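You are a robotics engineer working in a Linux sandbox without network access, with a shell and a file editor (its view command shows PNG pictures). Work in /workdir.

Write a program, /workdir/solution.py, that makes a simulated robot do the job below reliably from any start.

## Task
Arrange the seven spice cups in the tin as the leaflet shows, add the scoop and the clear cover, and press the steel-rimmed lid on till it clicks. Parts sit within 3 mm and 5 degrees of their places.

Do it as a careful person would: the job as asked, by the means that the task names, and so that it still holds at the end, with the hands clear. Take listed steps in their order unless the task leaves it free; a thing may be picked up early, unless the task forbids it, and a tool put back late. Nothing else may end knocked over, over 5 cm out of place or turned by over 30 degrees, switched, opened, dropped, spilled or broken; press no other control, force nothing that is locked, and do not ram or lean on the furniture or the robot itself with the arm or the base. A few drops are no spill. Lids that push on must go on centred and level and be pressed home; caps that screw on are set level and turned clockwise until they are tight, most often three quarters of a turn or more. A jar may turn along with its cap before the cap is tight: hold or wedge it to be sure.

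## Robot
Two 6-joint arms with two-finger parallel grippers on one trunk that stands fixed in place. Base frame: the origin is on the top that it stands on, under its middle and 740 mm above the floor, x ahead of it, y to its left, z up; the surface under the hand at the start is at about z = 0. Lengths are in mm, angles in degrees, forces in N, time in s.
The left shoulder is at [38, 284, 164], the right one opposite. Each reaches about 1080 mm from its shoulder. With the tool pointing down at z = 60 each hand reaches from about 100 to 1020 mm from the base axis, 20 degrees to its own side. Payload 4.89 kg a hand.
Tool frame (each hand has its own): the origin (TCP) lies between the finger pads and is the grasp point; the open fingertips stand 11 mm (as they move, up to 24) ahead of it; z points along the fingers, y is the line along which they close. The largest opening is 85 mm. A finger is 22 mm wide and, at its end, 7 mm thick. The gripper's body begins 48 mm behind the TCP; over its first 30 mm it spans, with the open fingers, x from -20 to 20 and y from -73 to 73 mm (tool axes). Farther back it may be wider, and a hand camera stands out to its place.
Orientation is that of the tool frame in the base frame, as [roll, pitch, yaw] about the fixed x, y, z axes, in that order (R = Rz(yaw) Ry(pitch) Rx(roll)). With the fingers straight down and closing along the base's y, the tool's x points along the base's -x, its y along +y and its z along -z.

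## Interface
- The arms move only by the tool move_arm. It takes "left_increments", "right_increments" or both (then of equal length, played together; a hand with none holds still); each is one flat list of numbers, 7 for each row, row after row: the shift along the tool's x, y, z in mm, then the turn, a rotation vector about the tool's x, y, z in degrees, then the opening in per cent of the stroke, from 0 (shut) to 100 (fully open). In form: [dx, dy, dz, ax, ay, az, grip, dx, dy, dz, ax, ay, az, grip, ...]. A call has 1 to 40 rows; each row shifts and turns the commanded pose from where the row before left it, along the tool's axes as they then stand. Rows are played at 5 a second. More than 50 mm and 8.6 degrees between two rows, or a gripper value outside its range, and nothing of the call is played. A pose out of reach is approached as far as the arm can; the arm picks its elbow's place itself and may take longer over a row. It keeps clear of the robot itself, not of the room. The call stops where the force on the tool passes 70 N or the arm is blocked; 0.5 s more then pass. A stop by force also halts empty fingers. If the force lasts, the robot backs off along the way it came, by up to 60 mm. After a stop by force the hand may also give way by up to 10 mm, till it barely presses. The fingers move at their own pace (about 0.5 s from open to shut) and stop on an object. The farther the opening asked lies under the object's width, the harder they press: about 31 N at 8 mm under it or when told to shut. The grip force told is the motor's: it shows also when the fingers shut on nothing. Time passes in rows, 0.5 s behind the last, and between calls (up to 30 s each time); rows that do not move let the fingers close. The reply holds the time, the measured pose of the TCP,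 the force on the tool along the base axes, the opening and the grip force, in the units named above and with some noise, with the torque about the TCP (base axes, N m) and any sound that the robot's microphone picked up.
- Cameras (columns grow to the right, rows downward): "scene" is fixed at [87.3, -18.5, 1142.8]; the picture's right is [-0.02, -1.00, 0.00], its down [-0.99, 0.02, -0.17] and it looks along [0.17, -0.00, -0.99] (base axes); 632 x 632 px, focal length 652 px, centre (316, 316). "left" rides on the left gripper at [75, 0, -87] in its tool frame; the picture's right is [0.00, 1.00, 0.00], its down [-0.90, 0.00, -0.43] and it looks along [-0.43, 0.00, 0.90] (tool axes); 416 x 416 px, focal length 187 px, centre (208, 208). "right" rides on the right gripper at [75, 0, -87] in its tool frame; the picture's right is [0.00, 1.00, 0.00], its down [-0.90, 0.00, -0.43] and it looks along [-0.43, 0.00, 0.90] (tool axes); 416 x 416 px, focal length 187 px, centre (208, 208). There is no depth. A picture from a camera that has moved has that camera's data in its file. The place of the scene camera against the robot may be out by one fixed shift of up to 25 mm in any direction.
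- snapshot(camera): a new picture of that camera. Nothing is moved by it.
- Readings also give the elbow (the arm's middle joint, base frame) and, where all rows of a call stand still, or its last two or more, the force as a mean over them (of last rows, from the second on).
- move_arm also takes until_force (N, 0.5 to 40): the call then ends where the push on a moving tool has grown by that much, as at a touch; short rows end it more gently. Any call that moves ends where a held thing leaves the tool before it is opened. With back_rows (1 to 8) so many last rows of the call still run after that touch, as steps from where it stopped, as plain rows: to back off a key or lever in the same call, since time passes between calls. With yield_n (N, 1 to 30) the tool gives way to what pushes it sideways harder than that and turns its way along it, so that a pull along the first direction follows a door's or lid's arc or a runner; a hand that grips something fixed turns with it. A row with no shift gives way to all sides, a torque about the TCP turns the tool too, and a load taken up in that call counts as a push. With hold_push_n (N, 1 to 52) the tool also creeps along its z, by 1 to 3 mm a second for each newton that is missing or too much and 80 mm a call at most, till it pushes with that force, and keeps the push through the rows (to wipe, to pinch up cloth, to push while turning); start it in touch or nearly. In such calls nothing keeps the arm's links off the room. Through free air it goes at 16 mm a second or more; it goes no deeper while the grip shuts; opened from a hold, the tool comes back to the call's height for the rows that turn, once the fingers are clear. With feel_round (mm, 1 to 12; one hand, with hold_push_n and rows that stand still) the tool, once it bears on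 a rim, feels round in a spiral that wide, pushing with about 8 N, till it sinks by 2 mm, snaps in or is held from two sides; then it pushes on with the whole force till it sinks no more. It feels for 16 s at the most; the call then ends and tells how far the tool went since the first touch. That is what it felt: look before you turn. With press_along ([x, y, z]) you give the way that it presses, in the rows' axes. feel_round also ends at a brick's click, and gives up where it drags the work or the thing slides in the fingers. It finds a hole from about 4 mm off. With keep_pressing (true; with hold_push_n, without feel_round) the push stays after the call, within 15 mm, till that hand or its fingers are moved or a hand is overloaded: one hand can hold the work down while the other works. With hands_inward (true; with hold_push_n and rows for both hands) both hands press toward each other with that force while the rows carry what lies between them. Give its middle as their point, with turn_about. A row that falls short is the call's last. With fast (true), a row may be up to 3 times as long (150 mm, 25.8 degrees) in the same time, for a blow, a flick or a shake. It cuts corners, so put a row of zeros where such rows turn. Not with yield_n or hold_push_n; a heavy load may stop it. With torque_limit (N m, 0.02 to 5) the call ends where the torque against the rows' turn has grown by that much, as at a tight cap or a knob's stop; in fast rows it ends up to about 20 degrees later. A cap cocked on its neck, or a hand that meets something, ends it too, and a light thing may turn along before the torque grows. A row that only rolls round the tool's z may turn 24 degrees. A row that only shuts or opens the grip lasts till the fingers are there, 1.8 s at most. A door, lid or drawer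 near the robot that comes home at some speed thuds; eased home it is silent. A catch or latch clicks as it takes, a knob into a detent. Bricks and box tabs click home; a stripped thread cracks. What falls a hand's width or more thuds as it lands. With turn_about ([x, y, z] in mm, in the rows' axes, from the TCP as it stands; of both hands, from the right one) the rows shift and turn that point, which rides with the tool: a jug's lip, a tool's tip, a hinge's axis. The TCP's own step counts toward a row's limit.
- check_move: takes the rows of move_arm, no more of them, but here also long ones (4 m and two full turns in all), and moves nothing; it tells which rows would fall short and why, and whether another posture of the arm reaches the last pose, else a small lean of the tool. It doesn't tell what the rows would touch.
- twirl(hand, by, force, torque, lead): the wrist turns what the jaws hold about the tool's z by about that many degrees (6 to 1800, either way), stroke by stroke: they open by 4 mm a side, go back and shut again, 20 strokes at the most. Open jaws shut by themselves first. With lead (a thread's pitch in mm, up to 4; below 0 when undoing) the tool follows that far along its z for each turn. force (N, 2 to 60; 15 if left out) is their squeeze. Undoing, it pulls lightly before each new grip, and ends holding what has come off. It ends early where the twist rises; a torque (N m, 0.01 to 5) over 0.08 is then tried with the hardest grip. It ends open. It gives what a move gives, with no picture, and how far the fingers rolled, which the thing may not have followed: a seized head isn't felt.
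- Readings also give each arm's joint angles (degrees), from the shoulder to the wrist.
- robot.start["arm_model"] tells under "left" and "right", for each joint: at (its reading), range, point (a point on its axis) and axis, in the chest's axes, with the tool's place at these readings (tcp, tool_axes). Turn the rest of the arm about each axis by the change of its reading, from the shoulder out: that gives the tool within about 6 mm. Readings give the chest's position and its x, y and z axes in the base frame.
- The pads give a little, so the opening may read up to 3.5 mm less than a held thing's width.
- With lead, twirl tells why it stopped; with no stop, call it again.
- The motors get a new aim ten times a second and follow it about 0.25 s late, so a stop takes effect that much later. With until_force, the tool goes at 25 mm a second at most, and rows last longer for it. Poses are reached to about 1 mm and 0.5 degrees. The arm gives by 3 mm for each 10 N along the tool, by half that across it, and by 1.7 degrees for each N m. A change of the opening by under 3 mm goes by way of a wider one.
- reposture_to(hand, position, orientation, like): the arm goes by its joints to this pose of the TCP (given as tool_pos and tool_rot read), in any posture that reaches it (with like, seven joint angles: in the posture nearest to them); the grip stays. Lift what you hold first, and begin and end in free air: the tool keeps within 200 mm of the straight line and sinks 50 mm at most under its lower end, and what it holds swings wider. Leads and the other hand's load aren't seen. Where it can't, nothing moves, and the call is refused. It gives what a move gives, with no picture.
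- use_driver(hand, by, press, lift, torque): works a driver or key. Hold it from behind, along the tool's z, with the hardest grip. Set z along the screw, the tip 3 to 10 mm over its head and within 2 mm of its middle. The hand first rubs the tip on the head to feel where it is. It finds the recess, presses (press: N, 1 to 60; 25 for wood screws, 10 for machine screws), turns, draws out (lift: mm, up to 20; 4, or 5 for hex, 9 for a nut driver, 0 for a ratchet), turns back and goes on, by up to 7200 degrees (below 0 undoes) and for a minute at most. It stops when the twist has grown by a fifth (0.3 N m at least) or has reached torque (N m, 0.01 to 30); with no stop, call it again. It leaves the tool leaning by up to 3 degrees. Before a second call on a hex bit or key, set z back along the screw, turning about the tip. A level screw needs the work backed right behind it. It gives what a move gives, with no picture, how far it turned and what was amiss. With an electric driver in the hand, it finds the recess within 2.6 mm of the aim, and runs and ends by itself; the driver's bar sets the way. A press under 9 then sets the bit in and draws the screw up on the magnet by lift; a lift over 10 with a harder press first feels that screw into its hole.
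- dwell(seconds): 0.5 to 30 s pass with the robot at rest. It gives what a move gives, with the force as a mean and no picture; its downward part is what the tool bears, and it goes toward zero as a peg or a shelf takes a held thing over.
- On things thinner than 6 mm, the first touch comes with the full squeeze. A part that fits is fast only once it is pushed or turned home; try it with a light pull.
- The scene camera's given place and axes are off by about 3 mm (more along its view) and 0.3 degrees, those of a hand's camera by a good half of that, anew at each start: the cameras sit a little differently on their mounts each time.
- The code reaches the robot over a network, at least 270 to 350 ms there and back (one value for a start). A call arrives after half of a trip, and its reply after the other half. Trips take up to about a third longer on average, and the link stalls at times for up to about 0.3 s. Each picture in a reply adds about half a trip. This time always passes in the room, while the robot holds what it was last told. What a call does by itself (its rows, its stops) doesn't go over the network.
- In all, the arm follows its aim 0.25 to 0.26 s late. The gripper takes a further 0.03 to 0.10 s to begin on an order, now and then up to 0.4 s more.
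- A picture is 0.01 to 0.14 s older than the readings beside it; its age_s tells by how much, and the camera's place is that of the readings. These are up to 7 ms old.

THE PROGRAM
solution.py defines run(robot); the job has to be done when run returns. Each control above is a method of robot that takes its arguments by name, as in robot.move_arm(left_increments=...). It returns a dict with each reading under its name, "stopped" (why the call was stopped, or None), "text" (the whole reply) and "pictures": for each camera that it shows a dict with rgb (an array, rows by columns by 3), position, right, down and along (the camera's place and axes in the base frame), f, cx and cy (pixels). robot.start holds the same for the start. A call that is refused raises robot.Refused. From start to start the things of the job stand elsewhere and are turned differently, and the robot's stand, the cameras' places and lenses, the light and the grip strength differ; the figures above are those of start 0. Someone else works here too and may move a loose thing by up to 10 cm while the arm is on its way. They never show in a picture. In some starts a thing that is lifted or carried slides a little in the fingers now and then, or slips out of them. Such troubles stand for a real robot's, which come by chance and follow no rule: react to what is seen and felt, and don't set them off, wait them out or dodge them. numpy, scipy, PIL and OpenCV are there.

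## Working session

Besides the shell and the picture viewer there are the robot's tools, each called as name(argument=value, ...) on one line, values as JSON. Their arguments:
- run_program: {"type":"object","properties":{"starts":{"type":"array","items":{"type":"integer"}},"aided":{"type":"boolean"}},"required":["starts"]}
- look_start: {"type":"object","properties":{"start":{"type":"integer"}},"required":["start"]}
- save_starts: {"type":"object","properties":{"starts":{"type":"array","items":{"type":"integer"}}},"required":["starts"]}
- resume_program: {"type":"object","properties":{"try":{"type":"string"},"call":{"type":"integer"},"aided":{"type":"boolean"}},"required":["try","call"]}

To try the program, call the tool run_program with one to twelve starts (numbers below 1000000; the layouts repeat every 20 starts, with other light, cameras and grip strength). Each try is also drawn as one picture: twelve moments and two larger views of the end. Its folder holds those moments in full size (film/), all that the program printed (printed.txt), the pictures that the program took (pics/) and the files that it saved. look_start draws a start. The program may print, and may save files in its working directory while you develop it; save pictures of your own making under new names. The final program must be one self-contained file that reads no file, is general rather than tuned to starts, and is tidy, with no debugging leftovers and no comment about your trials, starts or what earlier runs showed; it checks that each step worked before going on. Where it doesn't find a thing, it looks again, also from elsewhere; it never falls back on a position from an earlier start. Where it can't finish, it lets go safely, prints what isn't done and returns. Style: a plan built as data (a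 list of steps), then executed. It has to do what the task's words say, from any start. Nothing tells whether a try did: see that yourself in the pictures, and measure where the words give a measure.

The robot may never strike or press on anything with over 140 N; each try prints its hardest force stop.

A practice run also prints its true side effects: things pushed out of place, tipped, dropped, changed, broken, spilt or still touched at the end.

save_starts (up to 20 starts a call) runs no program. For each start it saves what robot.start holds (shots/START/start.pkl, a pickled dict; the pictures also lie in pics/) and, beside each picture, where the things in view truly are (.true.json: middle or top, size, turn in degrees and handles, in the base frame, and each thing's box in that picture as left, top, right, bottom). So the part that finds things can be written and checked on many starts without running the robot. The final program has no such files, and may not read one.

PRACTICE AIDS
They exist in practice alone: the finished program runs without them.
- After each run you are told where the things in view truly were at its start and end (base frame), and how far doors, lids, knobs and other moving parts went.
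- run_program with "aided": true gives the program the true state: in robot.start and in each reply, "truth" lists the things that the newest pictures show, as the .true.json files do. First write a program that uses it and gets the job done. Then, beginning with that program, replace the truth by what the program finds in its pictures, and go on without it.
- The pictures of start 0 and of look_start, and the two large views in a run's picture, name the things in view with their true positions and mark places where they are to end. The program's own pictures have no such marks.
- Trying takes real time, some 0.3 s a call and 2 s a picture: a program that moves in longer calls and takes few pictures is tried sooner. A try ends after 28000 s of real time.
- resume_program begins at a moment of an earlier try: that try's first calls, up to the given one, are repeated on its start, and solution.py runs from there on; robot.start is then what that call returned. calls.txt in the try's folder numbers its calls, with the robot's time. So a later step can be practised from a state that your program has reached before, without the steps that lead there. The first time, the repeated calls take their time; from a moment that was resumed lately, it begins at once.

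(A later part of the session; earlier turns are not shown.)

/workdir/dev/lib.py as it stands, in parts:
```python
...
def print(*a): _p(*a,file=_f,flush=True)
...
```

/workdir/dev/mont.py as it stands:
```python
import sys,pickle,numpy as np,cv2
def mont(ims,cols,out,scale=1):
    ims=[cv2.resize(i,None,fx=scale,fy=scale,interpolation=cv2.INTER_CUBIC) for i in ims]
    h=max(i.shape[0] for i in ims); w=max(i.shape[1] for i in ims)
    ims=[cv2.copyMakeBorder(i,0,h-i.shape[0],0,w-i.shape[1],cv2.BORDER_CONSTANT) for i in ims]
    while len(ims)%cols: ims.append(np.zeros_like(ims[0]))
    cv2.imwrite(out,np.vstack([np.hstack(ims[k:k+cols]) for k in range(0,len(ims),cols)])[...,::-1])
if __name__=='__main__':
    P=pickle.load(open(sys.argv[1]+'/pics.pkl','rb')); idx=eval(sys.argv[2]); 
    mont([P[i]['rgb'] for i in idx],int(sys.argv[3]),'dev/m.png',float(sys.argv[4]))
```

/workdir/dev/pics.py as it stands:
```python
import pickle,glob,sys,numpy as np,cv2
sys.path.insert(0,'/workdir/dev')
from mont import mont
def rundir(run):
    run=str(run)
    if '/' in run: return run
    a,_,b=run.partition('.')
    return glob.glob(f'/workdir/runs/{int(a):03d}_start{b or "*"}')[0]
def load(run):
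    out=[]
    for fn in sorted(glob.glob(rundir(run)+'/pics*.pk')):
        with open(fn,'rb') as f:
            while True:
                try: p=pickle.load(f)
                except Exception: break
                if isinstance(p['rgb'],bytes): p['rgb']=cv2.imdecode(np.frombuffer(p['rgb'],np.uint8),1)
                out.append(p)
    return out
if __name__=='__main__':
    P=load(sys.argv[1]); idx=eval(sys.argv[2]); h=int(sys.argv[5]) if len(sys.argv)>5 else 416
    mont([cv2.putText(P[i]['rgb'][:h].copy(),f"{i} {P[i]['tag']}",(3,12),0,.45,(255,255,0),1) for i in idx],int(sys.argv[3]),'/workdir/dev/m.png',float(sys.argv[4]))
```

run_program(starts=[7,8,9,10,11,12,13,14,15,16,17,18], aided=true)

```text
start 7: the program ran to its end; ended at 480 s after 310 calls; force stops 0; side effects: none; picture: runs/014_start7/film.png
truly, at the start (base frame, mm): round spice tin middle [358.0, -127.0, 36.0], turned -88.0 degrees; salt cup middle [449.0, 76.0, 25.0], turned 90.0 degrees; turmeric cup middle [145.0, 72.0, 21.0], turned 51.0 degrees; mustard seed cup middle [449.0, 254.0, 25.0], turned 90.0 degrees; chilli cup middle [148.0, -167.0, 21.0], turned 42.0 degrees; fennel cup middle [271.0, 254.0, 25.0], turned 90.0 degrees; cumin cup middle [449.0, 165.0, 25.0], turned 90.0 degrees; sesame cup middle [115.0, 194.0, 21.0], turned -116.0 degrees; spice scoop middle [305.0, 91.0, 12.0], turned -143.0 degrees; clear inner cover middle [292.0, -355.0, 15.0], turned 88.0 degrees; steel-rimmed lid middle [500.0, -361.0, 23.0], turned 88.0 degrees; spice tin leaflet middle [633.0, 42.0, 133.0], turned -97.0 degrees; long maroon tray middle [400.0, -358.0, 7.0], turned -92.0 degrees; stone mortar middle [700.0, -540.0, 45.0], turned -90.0 degrees; square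 blue tray middle [360.0, 165.0, 7.0], turned -90.0 degrees; lid middle [690.0, -690.0, 126.0], turned -90.0 degrees
truly, at the end (base frame, mm): round spice tin middle [355.0, -128.0, 36.0], turned -90.0 degrees; salt cup middle [356.0, -128.0, 25.0], turned 106.0 degrees; turmeric cup middle [354.0, -188.0, 25.0], turned 29.0 degrees; mustard seed cup middle [408.0, -158.0, 25.0], turned 47.0 degrees; chilli cup middle [408.0, -99.0, 25.0], turned 122.0 degrees; fennel cup middle [355.0, -68.0, 25.0], turned 107.0 degrees; cumin cup middle [304.0, -98.0, 25.0], turned -11.0 degrees; sesame cup middle [303.0, -157.0, 25.0], turned 171.0 degrees; spice scoop middle [355.0, -127.0, 36.0], turned -90.0 degrees; clear inner cover middle [354.0, -127.0, 57.0], turned 89.0 degrees; steel-rimmed lid middle [355.0, -128.0, 79.0], turned 88.0 degrees; long maroon tray middle [400.0, -358.0, 7.0], turned -92.0 degrees; spice tin leaflet middle [633.0, 42.0, 133.0], turned -97.0 degrees; square blue tray middle [360.0, 165.0, 7.0], turned -90.0 degrees
snap at 22

start 8: the program ran to its end; ended at 456 s after 293 calls; force stops 0; side effects: none; picture: runs/014_start8/film.png
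truly, at the start (base frame, mm): round spice tin middle [408.0, -48.0, 36.0], turned -93.0 degrees; salt cup middle [449.0, 126.0, 25.0], turned 90.0 degrees; turmeric cup middle [271.0, 215.0, 25.0], turned 90.0 degrees; mustard seed cup middle [449.0, 304.0, 25.0], turned 90.0 degrees; chilli cup middle [162.0, 28.0, 21.0], turned 81.0 degrees; fennel cup middle [154.0, 153.0, 21.0], turned 5.0 degrees; cumin cup middle [449.0, 215.0, 25.0], turned 90.0 degrees; sesame cup middle [360.0, 304.0, 25.0], turned 90.0 degrees; spice scoop middle [554.0, 351.0, 8.0], turned -147.0 degrees; clear inner cover middle [293.0, -293.0, 15.0], turned 89.0 degrees; steel-rimmed lid middle [501.0, -296.0, 23.0], turned 89.0 degrees; spice tin leaflet middle [619.0, 61.0, 133.0], turned -89.0 degrees; yellow dishcloth middle [490.0, 506.0, 18.0]; long maroon tray middle [401.0, -295.0, 7.0], turned -91.0 degrees
truly, at the end (base frame, mm): round spice tin middle [343.0, -46.0, 36.0], turned -96.0 degrees; salt cup middle [342.0, -46.0, 25.0], turned 69.0 degrees; turmeric cup middle [344.0, -105.0, 25.0], turned 42.0 degrees; mustard seed cup middle [395.0, -75.0, 25.0], turned 47.0 degrees; chilli cup middle [396.0, -16.0, 25.0], turned 40.0 degrees; fennel cup middle [345.0, 15.0, 25.0], turned 20.0 degrees; cumin cup middle [293.0, -14.0, 25.0], turned -11.0 degrees; sesame cup middle [291.0, -73.0, 25.0], turned 49.0 degrees; spice scoop middle [342.0, -45.0, 36.0], turned -92.0 degrees; clear inner cover middle [343.0, -47.0, 57.0], turned 90.0 degrees; steel-rimmed lid middle [343.0, -46.0, 79.0], turned 89.0 degrees; spice tin leaflet middle [619.0, 61.0, 133.0], turned -89.0 degrees; long maroon tray middle [401.0, -295.0, 7.0], turned -91.0 degrees; square blue tray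 middle [360.0, 215.0, 7.0], turned -90.0 degrees
snap at 22

start 9: the program ran to its end; ended at 464 s after 283 calls; force stops 0; side effects: none; picture: runs/014_start9/film.png
truly, at the start (base frame, mm): round spice tin middle [304.0, -54.0, 36.0], turned -90.0 degrees; salt cup middle [399.0, 126.0, 25.0], turned 90.0 degrees; turmeric cup middle [43.0, 169.0, 21.0], turned 141.0 degrees; mustard seed cup middle [399.0, 304.0, 25.0], turned 90.0 degrees; chilli cup middle [240.0, 145.0, 25.0], turned 95.0 degrees; fennel cup middle [221.0, 304.0, 25.0], turned 90.0 degrees; cumin cup middle [399.0, 215.0, 25.0], turned 90.0 degrees; sesame cup middle [310.0, 304.0, 25.0], turned 90.0 degrees; spice scoop middle [65.0, 251.0, 8.0], turned -76.0 degrees; clear inner cover middle [254.0, -287.0, 15.0], turned 91.0 degrees; steel-rimmed lid middle [462.0, -283.0, 23.0], turned 91.0 degrees; spice tin leaflet middle [590.0, 100.0, 133.0], turned -97.0 degrees; yellow dishcloth middle [440.0, 506.0, 18.0]; long maroon tray middle [362.0, -285.0, 7.0], turned -89.0 degrees; square blue tray middle [310.0, 215.0, 7.0], turned -90.0 degrees; red checked cloth middle [252.0, 520.0, 24.0]
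truly, at the end (base frame, mm): round spice tin middle [306.0, -55.0, 36.0], turned -89.0 degrees; salt cup middle [306.0, -57.0, 25.0], turned 74.0 degrees; turmeric cup middle [305.0, -116.0, 25.0], turned 130.0 degrees; mustard seed cup middle [359.0, -84.0, 25.0], turned -8.0 degrees; chilli cup middle [358.0, -24.0, 25.0], turned 54.0 degrees; fennel cup middle [305.0, 6.0, 25.0], turned 110.0 degrees; cumin cup middle [254.0, -26.0, 25.0], turned -11.0 degrees; sesame cup middle [255.0, -85.0, 25.0], turned 83.0 degrees; spice scoop middle [306.0, -56.0, 36.0], turned -91.0 degrees; clear inner cover middle [308.0, -56.0, 57.0], turned 90.0 degrees; steel-rimmed lid middle [306.0, -55.0, 79.0], turned 91.0 degrees; long maroon tray middle [362.0, -285.0, 7.0], turned -89.0 degrees; square blue tray middle [310.0, 215.0, 7.0], turned -90.0 degrees; spice tin leaflet middle [590.0, 100.0, 133.0], turned -97.0 degrees
snap at 22

start 10: the program ran to its end; ended at 489 s after 302 calls; force stops 0; side effects: none; picture: runs/014_start10/film.png
truly, at the start (base frame, mm): round spice tin middle [369.0, -38.0, 36.0], turned -88.0 degrees; salt cup middle [307.0, 171.0, 25.0], turned 7.0 degrees; turmeric cup middle [192.0, -2.0, 21.0], turned 145.0 degrees; mustard seed cup middle [454.0, 331.0, 25.0], turned 95.0 degrees; chilli cup middle [129.0, 106.0, 21.0], turned -146.0 degrees; fennel cup middle [277.0, 316.0, 25.0], turned 95.0 degrees; cumin cup middle [402.0, 241.0, 25.0], turned 32.0 degrees; sesame cup middle [109.0, 245.0, 21.0], turned 103.0 degrees; spice scoop middle [518.0, 1.0, 8.0], turned -89.0 degrees; clear inner cover middle [282.0, -303.0, 15.0], turned 77.0 degrees; steel-rimmed lid middle [485.0, -350.0, 23.0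], turned 77.0 degrees; spice tin leaflet middle [660.0, 58.0, 133.0], turned -89.0 degrees; long maroon tray middle [388.0, -327.0, 7.0], turned -103.0 degrees; square blue tray middle [373.0, 235.0, 7.0], turned -85.0 degrees; stone mortar middle [700.0, -490.0, 45.0], turned -90.0 degrees
truly, at the end (base frame, mm): round spice tin middle [367.0, -38.0, 36.0], turned -88.0 degrees; salt cup middle [367.0, -38.0, 25.0], turned -9.0 degrees; turmeric cup middle [367.0, -97.0, 25.0], turned 131.0 degrees; mustard seed cup middle [420.0, -70.0, 25.0], turned 53.0 degrees; chilli cup middle [419.0, -8.0, 25.0], turned 172.0 degrees; fennel cup middle [368.0, 22.0, 25.0], turned 110.0 degrees; cumin cup middle [316.0, -10.0, 25.0], turned -70.0 degrees; sesame cup middle [316.0, -68.0, 25.0], turned 29.0 degrees; spice scoop middle [368.0, -37.0, 36.0], turned -90.0 degrees; clear inner cover middle [367.0, -38.0, 57.0], turned 77.0 degrees; steel-rimmed lid middle [367.0, -38.0, 79.0], turned 78.0 degrees; spice tin leaflet middle [660.0, 58.0, 133.0], turned -89.0 degrees; square blue tray middle [373.0, 235.0, 7.0], turned -85.0 degrees; long maroon tray middle [388.0, -327.0, 7.0], turned -103.0 degrees
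snap at 17

start 11: the program ran to its end; ended at 494 s after 302 calls; force stops 0; side effects: none; picture: runs/014_start11/film.png
truly, at the start (base frame, mm): round spice tin middle [355.0, -35.0, 36.0], turned -92.0 degrees; salt cup middle [449.0, 126.0, 25.0], turned 90.0 degrees; turmeric cup middle [118.0, 176.0, 21.0], turned -87.0 degrees; mustard seed cup middle [449.0, 304.0, 25.0], turned 90.0 degrees; chilli cup middle [158.0, -46.0, 21.0], turned 7.0 degrees; fennel cup middle [271.0, 304.0, 25.0], turned 90.0 degrees; cumin cup middle [346.0, 197.0, 25.0], turned 149.0 degrees; sesame cup middle [360.0, 304.0, 25.0], turned 90.0 degrees; spice scoop middle [518.0, 7.0, 8.0], turned 119.0 degrees; clear inner cover middle [292.0, -310.0, 15.0], turned 90.0 degrees; steel-rimmed lid middle [500.0, -310.0, 23.0], turned 90.0 degrees; spice tin leaflet middle [655.0, 112.0, 133.0], turned -89.0 degrees; stone mortar middle [700.0, -490.0, 45.0], turned -90.0 degrees; long maroon tray middle [400.0, -310.0, 7.0], turned -90.0 degrees; lid middle [690.0, -640.0, 126.0], turned -90.0 degrees; square blue tray middle [360.0, 215.0, 7.0], turned -90.0 degrees
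truly, at the end (base frame, mm): round spice tin middle [358.0, -34.0, 36.0], turned -91.0 degrees; salt cup middle [359.0, -35.0, 25.0], turned 75.0 degrees; turmeric cup middle [357.0, -94.0, 25.0], turned -71.0 degrees; mustard seed cup middle [411.0, -64.0, 25.0], turned 51.0 degrees; chilli cup middle [409.0, -4.0, 25.0], turned -35.0 degrees; fennel cup middle [356.0, 25.0, 25.0], turned 110.0 degrees; cumin cup middle [305.0, -6.0, 25.0], turned 50.0 degrees; sesame cup middle [307.0, -65.0, 25.0], turned 82.0 degrees; spice scoop middle [357.0, -34.0, 36.0], turned -90.0 degrees; clear inner cover middle [359.0, -34.0, 57.0], turned 90.0 degrees; steel-rimmed lid middle [358.0, -34.0, 79.0], turned 90.0 degrees; square blue tray middle [360.0, 215.0, 7.0], turned -90.0 degrees; long maroon tray middle [400.0, -310.0, 7.0], turned -90.0 degrees; spice tin leaflet middle [655.0, 112.0, 133.0], turned -89.0 degrees
snap at 22

start 12: the program ran to its end; ended at 491 s after 295 calls; force stops 0; side effects: none; picture: runs/014_start12/film.png
truly, at the start (base frame, mm): round spice tin middle [276.0, 12.0, 36.0], turned 79.0 degrees; salt cup middle [417.0, 272.0, 25.0], turned 73.0 degrees; turmeric cup middle [289.0, 293.0, 25.0], turned 91.0 degrees; mustard seed cup middle [124.0, 241.0, 21.0], turned 168.0 degrees; chilli cup middle [459.0, -74.0, 21.0], turned 63.0 degrees; fennel cup middle [287.0, 382.0, 25.0], turned 91.0 degrees; cumin cup middle [469.0, 50.0, 21.0], turned -138.0 degrees; sesame cup middle [416.0, 367.0, 25.0], turned -159.0 degrees; spice scoop middle [353.0, 245.0, 12.0], turned 81.0 degrees; clear inner cover middle [269.0, -267.0, 15.0], turned 79.0 degrees; steel-rimmed lid middle [473.0, -307.0, 23.0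], turned 79.0 degrees; yellow dishcloth middle [490.0, 556.0, 18.0]; long maroon tray middle [375.0, -288.0, 7.0], turned -101.0 degrees; spice tin leaflet middle [643.0, 88.0, 133.0], turned -93.0 degrees; square blue tray middle [378.0, 295.0, 7.0], turned -89.0 degrees; stone mortar middle [700.0, -440.0, 45.0], turned -90.0 degrees
truly, at the end (base frame, mm): round spice tin middle [277.0, 11.0, 36.0], turned 79.0 degrees; salt cup middle [276.0, 9.0, 25.0], turned 60.0 degrees; turmeric cup middle [278.0, -49.0, 25.0], turned 106.0 degrees; mustard seed cup middle [329.0, -18.0, 25.0], turned 67.0 degrees; chilli cup middle [328.0, 42.0, 25.0], turned 111.0 degrees; fennel cup middle [276.0, 72.0, 25.0], turned -10.0 degrees; cumin cup middle [225.0, 40.0, 25.0], turned -148.0 degrees; sesame cup middle [226.0, -19.0, 25.0], turned -167.0 degrees; spice scoop middle [275.0, 11.0, 36.0], turned -90.0 degrees; clear inner cover middle [277.0, 10.0, 57.0], turned 80.0 degrees; steel-rimmed lid middle [277.0, 11.0, 79.0], turned 79.0 degrees; square blue tray middle [378.0, 295.0, 7.0], turned -89.0 degrees; long maroon tray middle [375.0, -288.0, 7.0], turned -101.0 degrees; spice tin leaflet middle [643.0, 88.0, 133.0], turned -93.0 degrees
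snap at 22

start 13: the program ran to its end; ended at 426 s after 279 calls; force stops 0; side effects: none; picture: runs/014_start13/film.png
truly, at the start (base frame, mm): round spice tin middle [309.0, -49.0, 36.0], turned -95.0 degrees; salt cup middle [399.0, 126.0, 25.0], turned 90.0 degrees; turmeric cup middle [221.0, 215.0, 25.0], turned 90.0 degrees; mustard seed cup middle [399.0, 304.0, 25.0], turned 90.0 degrees; chilli cup middle [105.0, 15.0, 21.0], turned 36.0 degrees; fennel cup middle [221.0, 304.0, 25.0], turned 90.0 degrees; cumin cup middle [399.0, 215.0, 25.0], turned 90.0 degrees; sesame cup middle [310.0, 304.0, 25.0], turned 90.0 degrees; spice scoop middle [241.0, 377.0, 8.0], turned -17.0 degrees; clear inner cover middle [241.0, -279.0, 15.0], turned 89.0 degrees; steel-rimmed lid middle [449.0, -283.0, 23.0], turned 89.0 degrees; spice tin leaflet middle [593.0, 82.0, 133.0], turned -87.0 degrees; yellow dishcloth middle [440.0, 506.0, 18.0]; square blue tray middle [310.0, 215.0, 7.0], turned -90.0 degrees; long maroon tray middle [349.0, -281.0, 7.0], turned -91.0 degrees; red checked cloth middle [251.0, 520.0, 24.0]
truly, at the end (base frame, mm): round spice tin middle [311.0, -51.0, 36.0], turned -94.0 degrees; salt cup middle [312.0, -52.0, 25.0], turned 77.0 degrees; turmeric cup middle [311.0, -110.0, 25.0], turned 106.0 degrees; mustard seed cup middle [364.0, -80.0, 25.0], turned -9.0 degrees; chilli cup middle [363.0, -19.0, 25.0], turned -6.0 degrees; fennel cup middle [310.0, 9.0, 25.0], turned 110.0 degrees; cumin cup middle [259.0, -21.0, 25.0], turned -10.0 degrees; sesame cup middle [259.0, -81.0, 25.0], turned 81.0 degrees; spice scoop middle [312.0, -52.0, 36.0], turned -90.0 degrees; clear inner cover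 middle [311.0, -52.0, 57.0], turned 89.0 degrees; steel-rimmed lid middle [311.0, -51.0, 79.0], turned 89.0 degrees; long maroon tray middle [349.0, -281.0, 7.0], turned -91.0 degrees; square blue tray middle [310.0, 215.0, 7.0], turned -90.0 degrees; spice tin leaflet middle [593.0, 82.0, 133.0], turned -87.0 degrees
snap at 22

start 14: the program ran to its end; ended at 486 s after 326 calls; force stops 0; side effects: none; picture: runs/014_start14/film.png
truly, at the start (base frame, mm): round spice tin middle [401.0, -2.0, 36.0], turned 167.0 degrees; salt cup middle [449.0, 176.0, 25.0], turned 90.0 degrees; turmeric cup middle [243.0, 42.0, 21.0], turned 82.0 degrees; mustard seed cup middle [449.0, 354.0, 25.0], turned 90.0 degrees; chilli cup middle [271.0, 176.0, 25.0], turned 90.0 degrees; fennel cup middle [271.0, 354.0, 25.0], turned 90.0 degrees; cumin cup middle [449.0, 265.0, 25.0], turned 90.0 degrees; sesame cup middle [132.0, 212.0, 21.0], turned 90.0 degrees; spice scoop middle [174.0, 66.0, 8.0], turned -90.0 degrees; clear inner cover middle [303.0, -247.0, 15.0], turned 92.0 degrees; steel-rimmed lid middle [511.0, -241.0, 23.0], turned 92.0 degrees; spice tin leaflet middle [655.0, 106.0, 133.0], turned -91.0 degrees; square blue tray middle [360.0, 265.0, 7.0], turned -90.0 degrees; stone mortar middle [700.0, -440.0, 45.0], turned -90.0 degrees; long maroon tray middle [411.0, -244.0, 7.0], turned -88.0 degrees; yellow dishcloth middle [490.0, 556.0, 18.0]
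truly, at the end (base frame, mm): round spice tin middle [399.0, -4.0, 36.0], turned 166.0 degrees; salt cup middle [399.0, -7.0, 25.0], turned 69.0 degrees; turmeric cup middle [398.0, -65.0, 25.0], turned 69.0 degrees; mustard seed cup middle [452.0, -35.0, 25.0], turned 49.0 degrees; chilli cup middle [451.0, 25.0, 25.0], turned 49.0 degrees; fennel cup middle [400.0, 57.0, 25.0], turned 109.0 degrees; cumin cup middle [348.0, 27.0, 25.0], turned -14.0 degrees; sesame cup middle [348.0, -33.0, 25.0], turned 48.0 degrees; spice scoop middle [399.0, -6.0, 36.0], turned -92.0 degrees; clear inner cover middle [399.0, -3.0, 57.0], turned 92.0 degrees; steel-rimmed lid middle [399.0, -4.0, 79.0], turned 91.0 degrees; spice tin leaflet middle [655.0, 106.0, 133.0], turned -91.0 degrees; long maroon tray middle [411.0, -244.0, 7.0], turned -88.0 degrees; square blue tray middle [360.0, 265.0, 7.0], turned -90.0 degrees
SETBACK cup ('salt', None) the right hand stopped on its way
SETBACK cup ('cumin', 150) the right hand stopped on its way
SETBACK cup ('cumin', 150) the right hand stopped on its way
snap at 22

start 15: the program ran to its end; ended at 491 s after 307 calls; force stops 0; side effects: none; picture: runs/014_start15/film.png
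truly, at the start (base frame, mm): round spice tin middle [423.0, 12.0, 36.0], turned 82.0 degrees; salt cup middle [456.0, 196.0, 25.0], turned 89.0 degrees; turmeric cup middle [170.0, 238.0, 21.0], turned -56.0 degrees; mustard seed cup middle [458.0, 374.0, 25.0], turned 89.0 degrees; chilli cup middle [287.0, 223.0, 25.0], turned -176.0 degrees; fennel cup middle [280.0, 376.0, 25.0], turned 89.0 degrees; cumin cup middle [259.0, 60.0, 21.0], turned 60.0 degrees; sesame cup middle [369.0, 375.0, 25.0], turned 89.0 degrees; spice scoop middle [286.0, 293.0, 12.0], turned -22.0 degrees; clear inner cover middle [297.0, -240.0, 15.0], turned 90.0 degrees; steel-rimmed lid middle [505.0, -240.0, 23.0], turned 90.0 degrees; spice tin leaflet middle [653.0, 117.0, 133.0], turned -87.0 degrees; yellow dishcloth middle [490.0, 556.0, 18.0]; long maroon tray middle [405.0, -240.0, 7.0], turned -90.0 degrees; red checked cloth middle [302.0, 570.0, 24.0]; square blue tray middle [368.0, 286.0, 7.0], turned -91.0 degrees
truly, at the end (base frame, mm): round spice tin middle [426.0, 11.0, 36.0], turned 84.0 degrees; salt cup middle [426.0, 10.0, 25.0], turned 78.0 degrees; turmeric cup middle [425.0, -48.0, 25.0], turned -41.0 degrees; mustard seed cup middle [478.0, -17.0, 25.0], turned 48.0 degrees; chilli cup middle [476.0, 42.0, 25.0], turned 141.0 degrees; fennel cup middle [424.0, 71.0, 25.0], turned 111.0 degrees; cumin cup middle [374.0, 40.0, 25.0], turned 52.0 degrees; sesame cup middle [374.0, -20.0, 25.0], turned 81.0 degrees; spice scoop middle [427.0, 10.0, 36.0], turned -89.0 degrees; clear inner cover middle [426.0, 11.0, 57.0], turned 90.0 degrees; steel-rimmed lid middle [426.0, 11.0, 79.0], turned 90.0 degrees; spice tin leaflet middle [653.0, 117.0,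 133.0], turned -87.0 degrees; long maroon tray middle [405.0, -240.0, 7.0], turned -90.0 degrees; square blue tray middle [368.0, 286.0, 7.0], turned -91.0 degrees
snap at 22

start 16: the program ran to its end; ended at 451 s after 284 calls; force stops 0; side effects: none; picture: runs/014_start16/film.png
truly, at the start (base frame, mm): round spice tin middle [324.0, 58.0, 36.0], turned -95.0 degrees; salt cup middle [399.0, 226.0, 25.0], turned 90.0 degrees; turmeric cup middle [221.0, 315.0, 25.0], turned 90.0 degrees; mustard seed cup middle [399.0, 404.0, 25.0], turned 90.0 degrees; chilli cup middle [221.0, 226.0, 25.0], turned 90.0 degrees; fennel cup middle [163.0, 116.0, 21.0], turned 95.0 degrees; cumin cup middle [399.0, 315.0, 25.0], turned 90.0 degrees; sesame cup middle [310.0, 404.0, 25.0], turned 90.0 degrees; spice scoop middle [62.0, 273.0, 8.0], turned 105.0 degrees; clear inner cover middle [237.0, -177.0, 15.0], turned 90.0 degrees; steel-rimmed lid middle [445.0, -178.0, 23.0], turned 90.0 degrees; spice tin leaflet middle [579.0, 216.0, 133.0], turned -88.0 degrees; yellow dishcloth middle [440.0, 606.0, 18.0]; long maroon tray middle [345.0, -177.0, 7.0], turned -90.0 degrees; square blue tray middle [310.0, 315.0, 7.0], turned -90.0 degrees; red checked cloth middle [252.0, 620.0, 24.0]
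truly, at the end (base frame, mm): round spice tin middle [326.0, 56.0, 36.0], turned -94.0 degrees; salt cup middle [325.0, 58.0, 25.0], turned 76.0 degrees; turmeric cup middle [326.0, -2.0, 25.0], turned 106.0 degrees; mustard seed cup middle [378.0, 29.0, 25.0], turned 44.0 degrees; chilli cup middle [377.0, 87.0, 25.0], turned 52.0 degrees; fennel cup middle [325.0, 117.0, 25.0], turned 24.0 degrees; cumin cup middle [274.0, 86.0, 25.0], turned -10.0 degrees; sesame cup middle [275.0, 26.0, 25.0], turned 80.0 degrees; spice scoop middle [62.0, 273.0, 8.0], turned 105.0 degrees; clear inner cover middle [327.0, 57.0, 57.0], turned 89.0 degrees; steel-rimmed lid middle [326.0, 56.0, 79.0], turned 90.0 degrees; long maroon tray middle [345.0, -177.0, 7.0], turned -90.0 degrees; spice tin leaflet middle [579.0, 216.0, 133.0], turned -88.0 degrees; square blue tray middle [310.0, 315.0, 7.0], turned -90.0 degrees
SETBACK scoop () no way
SETBACK scoop () no way
SETBACK scoop () no way
snap at 22

start 17: the program ran to its end; ended at 460 s after 326 calls; force stops 0; side effects: none; picture: runs/014_start17/film.png
truly, at the start (base frame, mm): round spice tin middle [159.0, -205.0, 36.0], turned 102.0 degrees; salt cup middle [400.0, -120.0, 21.0], turned 72.0 degrees; turmeric cup middle [327.0, 67.0, 25.0], turned 46.0 degrees; mustard seed cup middle [451.0, 168.0, 25.0], turned 91.0 degrees; chilli cup middle [462.0, -247.0, 21.0], turned 36.0 degrees; fennel cup middle [273.0, 166.0, 25.0], turned 91.0 degrees; cumin cup middle [440.0, 5.0, 25.0], turned -124.0 degrees; sesame cup middle [362.0, 167.0, 25.0], turned 91.0 degrees; spice scoop middle [153.0, 74.0, 8.0], turned -53.0 degrees; clear inner cover middle [296.0, -451.0, 15.0], turned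 91.0 degrees; steel-rimmed lid middle [504.0, -449.0, 23.0], turned 91.0 degrees; spice tin leaflet middle [650.0, -26.0, 133.0], turned -89.0 degrees; long maroon tray middle [404.0, -450.0, 7.0], turned -89.0 degrees; square blue tray middle [363.0, 78.0, 7.0], turned -89.0 degrees
truly, at the end (base frame, mm): round spice tin middle [158.0, -207.0, 36.0], turned 101.0 degrees; salt cup middle [157.0, -207.0, 25.0], turned 41.0 degrees; turmeric cup middle [159.0, -266.0, 25.0], turned 1.0 degrees; mustard seed cup middle [211.0, -236.0, 25.0], turned 80.0 degrees; chilli cup middle [211.0, -176.0, 25.0], turned 113.0 degrees; fennel cup middle [159.0, -146.0, 25.0], turned 20.0 degrees; cumin cup middle [106.0, -177.0, 25.0], turned -132.0 degrees; sesame cup middle [107.0, -236.0, 25.0], turned 142.0 degrees; spice scoop middle [158.0, -208.0, 36.0], turned -90.0 degrees; clear inner cover middle [296.0, -451.0, 15.0], turned 91.0 degrees; steel-rimmed lid middle [158.0, -207.0, 79.0], turned 90.0 degrees; long maroon tray middle [404.0, -450.0, 7.0], turned -89.0 degrees; square blue tray middle [363.0, 78.0, 7.0], turned -89.0 degrees
SETBACK knob ('clear inner cover', 108, 70) no way
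SETBACK knob ('clear inner cover', 108, 70) no way
SETBACK knob ('clear inner cover', 108, 70) no way
snap at 22

start 18: the program ran to its end; ended at 461 s after 294 calls; force stops 0; side effects: none; picture: runs/014_start18/film.png
truly, at the start (base frame, mm): round spice tin middle [283.0, -95.0, 36.0], turned -6.0 degrees; salt cup middle [471.0, -76.0, 21.0], turned -59.0 degrees; turmeric cup middle [83.0, 91.0, 21.0], turned 134.0 degrees; mustard seed cup middle [449.0, 254.0, 25.0], turned 90.0 degrees; chilli cup middle [347.0, 122.0, 25.0], turned 129.0 degrees; fennel cup middle [271.0, 254.0, 25.0], turned 90.0 degrees; cumin cup middle [168.0, 199.0, 21.0], turned -46.0 degrees; sesame cup middle [360.0, 254.0, 25.0], turned 90.0 degrees; spice scoop middle [412.0, 338.0, 8.0], turned -143.0 degrees; clear inner cover middle [298.0, -331.0, 15.0], turned 91.0 degrees; steel-rimmed lid middle [506.0, -329.0, 23.0], turned 91.0 degrees; spice tin leaflet middle [664.0, 30.0, 133.0], turned -91.0 degrees; square blue tray middle [360.0, 165.0, 7.0], turned -90.0 degrees; yellow dishcloth middle [490.0, 456.0, 18.0]; red checked cloth middle [302.0, 470.0, 24.0]; long maroon tray middle [406.0, -330.0, 7.0], turned -89.0 degrees
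truly, at the end (base frame, mm): round spice tin middle [285.0, -97.0, 36.0], turned -5.0 degrees; salt cup middle [284.0, -98.0, 25.0], turned -43.0 degrees; turmeric cup middle [285.0, -157.0, 25.0], turned 151.0 degrees; mustard seed cup middle [337.0, -125.0, 25.0], turned -9.0 degrees; chilli cup middle [336.0, -65.0, 25.0], turned 90.0 degrees; fennel cup middle [284.0, -36.0, 25.0], turned 112.0 degrees; cumin cup middle [232.0, -67.0, 25.0], turned -145.0 degrees; sesame cup middle [232.0, -127.0, 25.0], turned 81.0 degrees; spice scoop middle [284.0, -99.0, 36.0], turned -91.0 degrees; clear inner cover middle [284.0, -95.0, 57.0], turned 91.0 degrees; steel-rimmed lid middle [285.0, -97.0, 79.0], turned 91.0 degrees; long maroon tray middle [406.0, -330.0, 7.0], turned -89.0 degrees; square blue tray middle [360.0, 165.0, 7.0], turned -90.0 degrees; spice tin leaflet middle [664.0, 30.0, 133.0], turned -91.0 degrees
snap at 22
```

```bash
cd /workdir; du -sh runs/014_start14/*; for r in runs/014_start*; do echo == $r $(grep 'pic.*find' $r/log.txt | awk '{print $4}' | uniq -c | awk '$1>1'); done;  grep -n -B8 -A3 SETBACK runs/014_start14/log.txt | cut -c1-220; grep -n -B6 -A3 'T round' runs/014_start8/log.txt | head -30| cut -c1-200
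cat > dev/inhand.py <<'E'
import sys; sys.path.insert(0,'/workdir/dev')
from pics import *
np.set_printoptions(suppress=True,precision=1,linewidth=200)
for r in sys.argv[1:]:
    P=load(r); v0=None
    for i,p in enumerate(P):
        t,_,n=p['tag'].partition(' ')
        if t in('held','bring','enter') and n in p['truth']:
            T=p['truth'][n]; v=p['rot'].T@(np.array(T['centre'])-p['pos'])
            if t=='held': v0=v
            if np.abs(v-v0).max()>1.6 or T.get('tilt')>1: print(r,i,p['tag'],v0,v,T.get('tilt'),p['width'])
E
python3 dev/inhand.py 14.{7..18}
```

```text
8.0K	runs/014_start14/calls.txt
2.7M	runs/014_start14/film
1.3M	runs/014_start14/film.png
28K	runs/014_start14/log.txt
23M	runs/014_start14/pics
20M	runs/014_start14/pics0.pk
3.5M	runs/014_start14/pics1.pk
4.0K	runs/014_start14/printed.txt
16K	runs/014_start14/solution.py
== runs/014_start10
== runs/014_start11 3 salt
== runs/014_start12
== runs/014_start13
== runs/014_start14 2 salt 3 cumin
== runs/014_start15 2 salt
== runs/014_start16
== runs/014_start17 2 fennel
== runs/014_start18
== runs/014_start7 2 chilli
== runs/014_start8
== runs/014_start9
24-  m 52.2 r 21  [428.6 189.  127.2] 59.9 w 19.9 0.1 F [0.2, -0.3, 0.8] 
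25-  pic 11 find salt cup
26-  m 54.6 r 5  [425.3 189.   79.7] 60.0 w 19.9 0.0 F [0.2, -0.6, 0.1] 
27-  m 55.6 r 1  [426.4 189.2  79.9] 60.0 w 19.9 0.0 F [0.6, 0.1, 0.6] 
28-  pic 12 over salt cup
29-  m 58.4 r 7 {'until_force': 4} [427.3 188.4  61.2] 60.0 w 19.9 0.1 F [0.0, -0.5, 0.3] 
30-  m 59.9 r 2  [427.3 188.4  61.3] 60.0 w 4.8 37.5 F [0.7, 0.0, 0.6]  right_mean force=[0.26, 0.19, 0.23]
31-  m 62.3 r 6  [427.  188.4 122.1] 60.0 w 0.0 32.1 F [0.4, 0.0, -0.3] stopped in row 6 (right hand): the held thing left the tool; the commanded pose is now the measured one
32:SETBACK cup ('salt', None) the right hand stopped on its way
33-    T salt cup [440.0, 180.0, 25.0] 90.0 0
34-  pic 13 setback
35-  m 65.0 r 7  [425.7 187.8 259.7] 60.0 w 20.1 0.0 F [-0.1, 0.1, 0.1] 
--
92-RESULT sesame cup [ 1. -0.] 0 [4.0, 46.0]
93-  m 138.6 r 14  [425.7 278.3 125.2] 59.7 w 20.1 0.1 F [0.1, 0.0, 0.4] 
94-  pic 27 find cumin cup
95-  m 140.9 r 5  [426.7 277.2  78.5] 60.2 w 20.1 0.1 F [-0.8, 0.3, -0.2] 
96-  pic 28 over cumin cup
97-  m 143.6 r 7 {'until_force': 4} [427.8 279.1  61.1] 60.2 w 20.1 0.0 F [-0.6, -0.2, 0.2] 
98-  m 145.1 r 2  [427.8 279.   61.1] 60.2 w 4.6 37.5 F [-0.3, 0.3, -0.8]  right_mean force=[0.1, 0.04, 0.22]
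99-  m 147.6 r 6  [427.1 278.9 121.3] 60.2 w 0.1 31.6 F [-0.3, -1.0, -0.5] stopped in row 6 (right hand): the held thing left the tool; the commanded pose is now the measured one
100:SETBACK cup ('cumin', 150) the right hand stopped on its way
101-    T cumin cup [431.0, 276.0, 25.0] 91.0 0
102-  pic 29 setback
103-  m 150.4 r 7  [426.9 279.9 260.5] 60.2 w 20.2 0.0 F [0.4, -0.6, -0.5] 
--
108-  m 156.9 r 1  [409.1 288.3  80.6] 60.2 w 20.2 0.1 F [0.5, 0.5, -0.9] 
109-  pic 32 over cumin cup
110-  m 159.7 r 7 {'until_force': 4} [408.5 287.9  60.9] 60.2 w 20.2 0.1 F [0.0, 0.2, -0.4] 
111-  m 161.2 r 2  [408.1 288.   60.8] 60.2 w 5.1 37.6 F [-1.1, -0.1, 0.3]  right_mean force=[0.07, 0.06, 0.1]
112-  m 163.2 r 6  [408.4 287.6 120. ] 60.2 w 5.1 37.1 F [0.3, 0.5, -1.1] 
113-    T cumin cup [431.0, 274.0, 84.0] 90.0 0
114-  pic 33 held cumin cup
115-  m 165.9 r 20  [403.5 222.  161.7] 33.8 w 0.1 32.6 F [0.0, 0.4, 1.8] stopped in row 8 (right hand): the held thing left the tool; the commanded pose is now the measured one heard=thud
116:SETBACK cup ('cumin', 150) the right hand stopped on its way
117-    T cumin cup [401.0, 273.0, 25.0] 86.0 0
118-  pic 34 setback
119-  m 168.2 r 5  [402.1 222.1 260.5] 33.9 w 20.1 0.1 F [-0.2, -0.5, -0.8] 
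13-  pic 5 survey
14-  m 29.8 r 8  [ 302.8 -219.8  258.9] 0.2 w 0.0 33.0 F [0.6, 0.0, 0.9] 
15-  pic 6 survey
16-  m 34.1 r 14  [407.1 -48.8 152.2] -87.7 w 0.0 33.5 F [0.0, -0.8, 0.3] 
17-  pic 7 calib
18-  m 38.6 r 14  [409.7 -48.  114.9] 2.5 w 0.0 32.9 F [-0.1, 0.4, 1.3] 
19:    T round spice tin [345.0, -43.0, 36.0] -95.0 0
20-  pic 8 calib
21-  m 43.2 r 15  [406.7 -47.7 149.3] 92.4 w 0.0 33.1 F [-0.3, -0.2, -0.4] 
22-  pic 9 calib
--
133-  m 183.8 r 1  [369.8  11.9  62.1] 79.9 w 4.9 42.2 F [-0.1, 0.4, -0.3] 
134-  m 184.8 r 1  [370.6  12.7  61.5] 79.9 w 4.9 42.2 F [-0.7, 0.5, -0.3] 
135-  m 186.4 r 7 {'until_force': 3} [370.7  12.5  60. ] 79.9 w 4.9 42.4 F [-0.6, -0.8, 0.8] stopped in row 4 (right hand): TOUCH's lin
136-  m 187.6 r 2  [370.7  12.5  59.9] 79.9 w 10.0 0.1 F [-0.4, 0.3, -0.2]  right_mean force=[0.2, 0.02, -0.02]
137-  m 189.8 r 7  [370.2  12.4  85.8] 79.9 w 10.0 0.2 F [-0.8, 1.4, -0.1] 
138-  m 191.4 r 4  [370.9  10.8 125.7] 79.9 w 10.0 0.1 F [0.7, 0.4, 0.4] 
139:    T round spice tin [345.0, -42.0, 36.0] -95.0 0
140-    T fennel cup [345.0, 18.0, 25.0] 22.0 0
141-    T cumin cup [294.0, -12.0, 25.0] -10.0 0
142-  pic 34 placed fennel cup
--
197-  pic 48 bring mustard seed cup
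198-  m 280.4 l 4  [380.8 -91.2 106.3] -40.0 w 4.9 41.6 F [-0.5, 1.4, -0.7] 
199-  m 281.4 l 1  [379.7 -92.1 107.2] -39.5 w 4.9 42.3 F [-0.3, -0.1, -0.3] 
200-  m 282.4 l 1  [380.8 -91.1 107.2] -40.0 w 4.9 41.9 F [0.0, -0.6, -0.7] 
201-  m 283.4 l 1  [380.2 -92.7 107. ] -40.0 w 4.9 41.7 F [-0.2, 0.1, -0.6] 
202-  m 284.4 l 1  [379.9 -91.7 106.7] -40.0 w 4.9 42.5 F [-0.5, 0.2, -0.1] 
203:    T round spice tin [345.0, -43.0, 36.0] -95.0 0
204-    T mustard seed cup [397.0, -71.0, 72.0] 49.0 1
14.14 82 enter clear inner cover [ 0.4 -0.2 20.4] [ 0.4 -0.5 23.2] 0 19.5
14.18 60 bring spice scoop [11.  -0.3 28.1] [11.3 -0.1 28.9] 3 6.9
14.18 61 enter spice scoop [11.  -0.3 28.1] [10.9  0.1 28.6] 3 6.9
```

```bash
cd /workdir && python3 - <<'E'
import sys; sys.path.insert(0,'/workdir/dev')
from pics import *
ims=[]
for r in ['13.1','13.3','13.4','13.6']+[f'14.{k}' for k in range(7,19)]:
    P=load(r)
    for i in (3,5):
        p=P[i]; ims.append(cv2.putText(p['rgb'][:300].copy(),f"{r} f={p['f']:.0f}",(3,12),0,.45,(255,255,0),1))
mont(ims,5,'dev/m.png',0.95)
print([ (k,type(v)) for k,v in p.items()])
E
```

```text
[('position', <class 'numpy.ndarray'>), ('right', <class 'numpy.ndarray'>), ('down', <class 'numpy.ndarray'>), ('along', <class 'numpy.ndarray'>), ('f', <class 'float'>), ('cx', <class 'float'>), ('cy', <class 'float'>), ('age_s', <class 'float'>), ('rgb', <class 'numpy.ndarray'>), ('tag', <class 'str'>), ('side', <class 'str'>), ('pos', <class 'numpy.ndarray'>), ('rot', <class 'numpy.ndarray'>), ('width', <class 'float'>), ('clock', <class 'float'>), ('truth', <class 'dict'>)]
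```

View /workdir/dev/m.png

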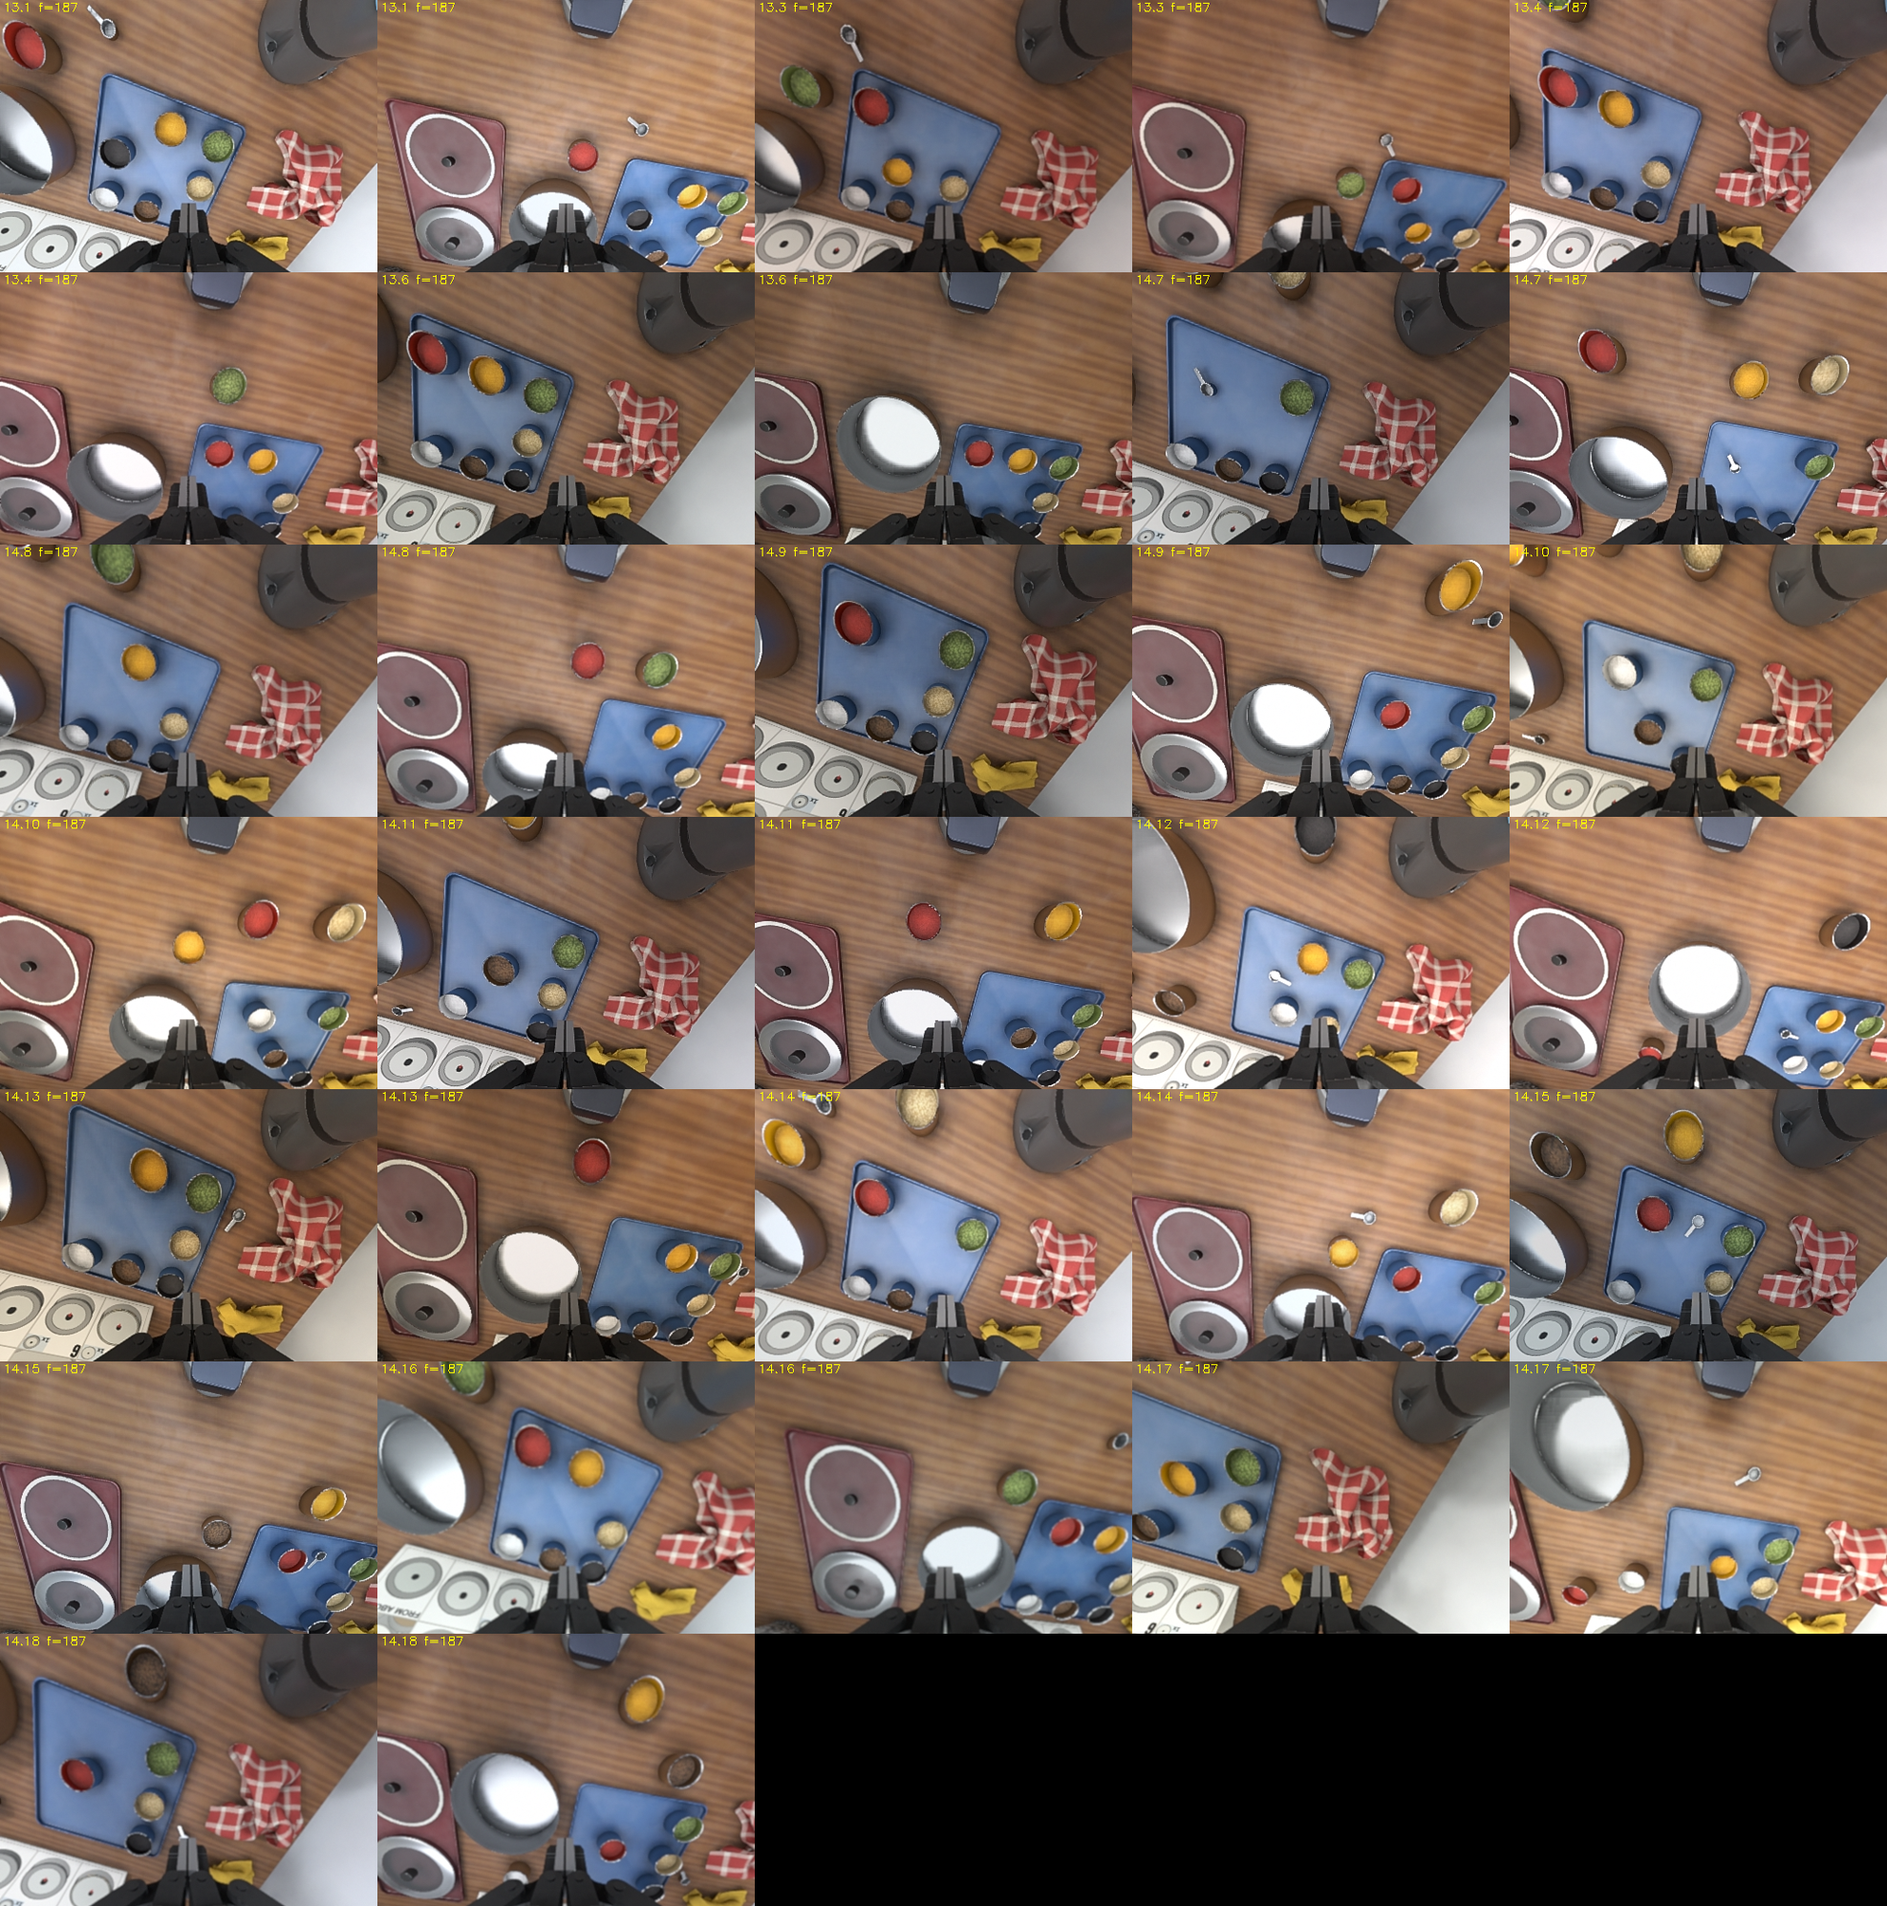

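```bash
cd /workdir && cat > dev/data.py <<'E'
import sys; sys.path.insert(0,'/workdir/dev')
from pics import *
np.set_printoptions(suppress=True,precision=2,linewidth=200)
RUNS=['13.1','13.3','13.4','13.6']+[f'14.{k}' for k in range(7,19)]
E
python3 - <<'E'
import sys; sys.path.insert(0,'/workdir/dev')
from data import *
acc={}
for r in RUNS:
    for p in load(r):
        w=min((0,5,10,20,27,35,45),key=lambda x:abs(x-p['width']))
        g=p['rgb'].max(2).astype(np.float32)
        a=acc.setdefault(w,[0,0]); a[0]=a[0]+(g<60); a[1]+=1
ims=[]
for w in sorted(acc):
    m=acc[w][0]/acc[w][1]; im=cv2.cvtColor((255-m*255).astype(np.uint8),cv2.COLOR_GRAY2RGB)
    ims.append(im)
    print(w,acc[w][1],[(v,int(np.abs(np.nonzero(m[v]>.45)[0]-207.5).max()) if (m[v]>.45).any() else None) for v in (218,221,224,227,230,240,250,255,260,265,270,275,280,290,300,320,340,360)])
mont(ims,4,'dev/m.png',1)
E
```

```text
0 228 [(218, None), (221, None), (224, None), (227, None), (230, None), (240, 19), (250, 21), (255, 22), (260, 23), (265, 25), (270, 61), (275, 69), (280, 77), (290, 92), (300, 107), (320, 138), (340, 168), (360, 199)]
5 397 [(218, None), (221, None), (224, None), (227, None), (230, 5), (240, 24), (250, 26), (255, 28), (260, 31), (265, 34), (270, 68), (275, 76), (280, 83), (290, 98), (300, 113), (320, 142), (340, 171), (360, 200)]
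10 143 [(218, None), (221, None), (224, None), (227, None), (230, None), (240, 29), (250, 31), (255, 33), (260, 35), (265, 38), (270, 74), (275, 83), (280, 90), (290, 103), (300, 117), (320, 145), (340, 173), (360, 201)]
20 341 [(218, None), (221, None), (224, None), (227, None), (230, 16), (240, 36), (250, 40), (255, 41), (260, 43), (265, 47), (270, 83), (275, 92), (280, 99), (290, 112), (300, 125), (320, 151), (340, 178), (360, 204)]
27 111 [(218, 10), (221, 13), (224, 15), (227, 21), (230, 22), (240, 42), (250, 45), (255, 47), (260, 50), (265, 55), (270, 92), (275, 100), (280, 106), (290, 119), (300, 131), (320, 157), (340, 182), (360, 207)]
35 16 [(218, None), (221, None), (224, None), (227, None), (230, 27), (240, 49), (250, 54), (255, 56), (260, 58), (265, 62), (270, 67), (275, 106), (280, 113), (290, 125), (300, 137), (320, 161), (340, 185), (360, 207)]
45 78 [(218, None), (221, None), (224, None), (227, None), (230, 36), (240, 57), (250, 61), (255, 64), (260, 67), (265, 71), (270, 77), (275, 116), (280, 124), (290, 136), (300, 147), (320, 170), (340, 192), (360, 207)]
```

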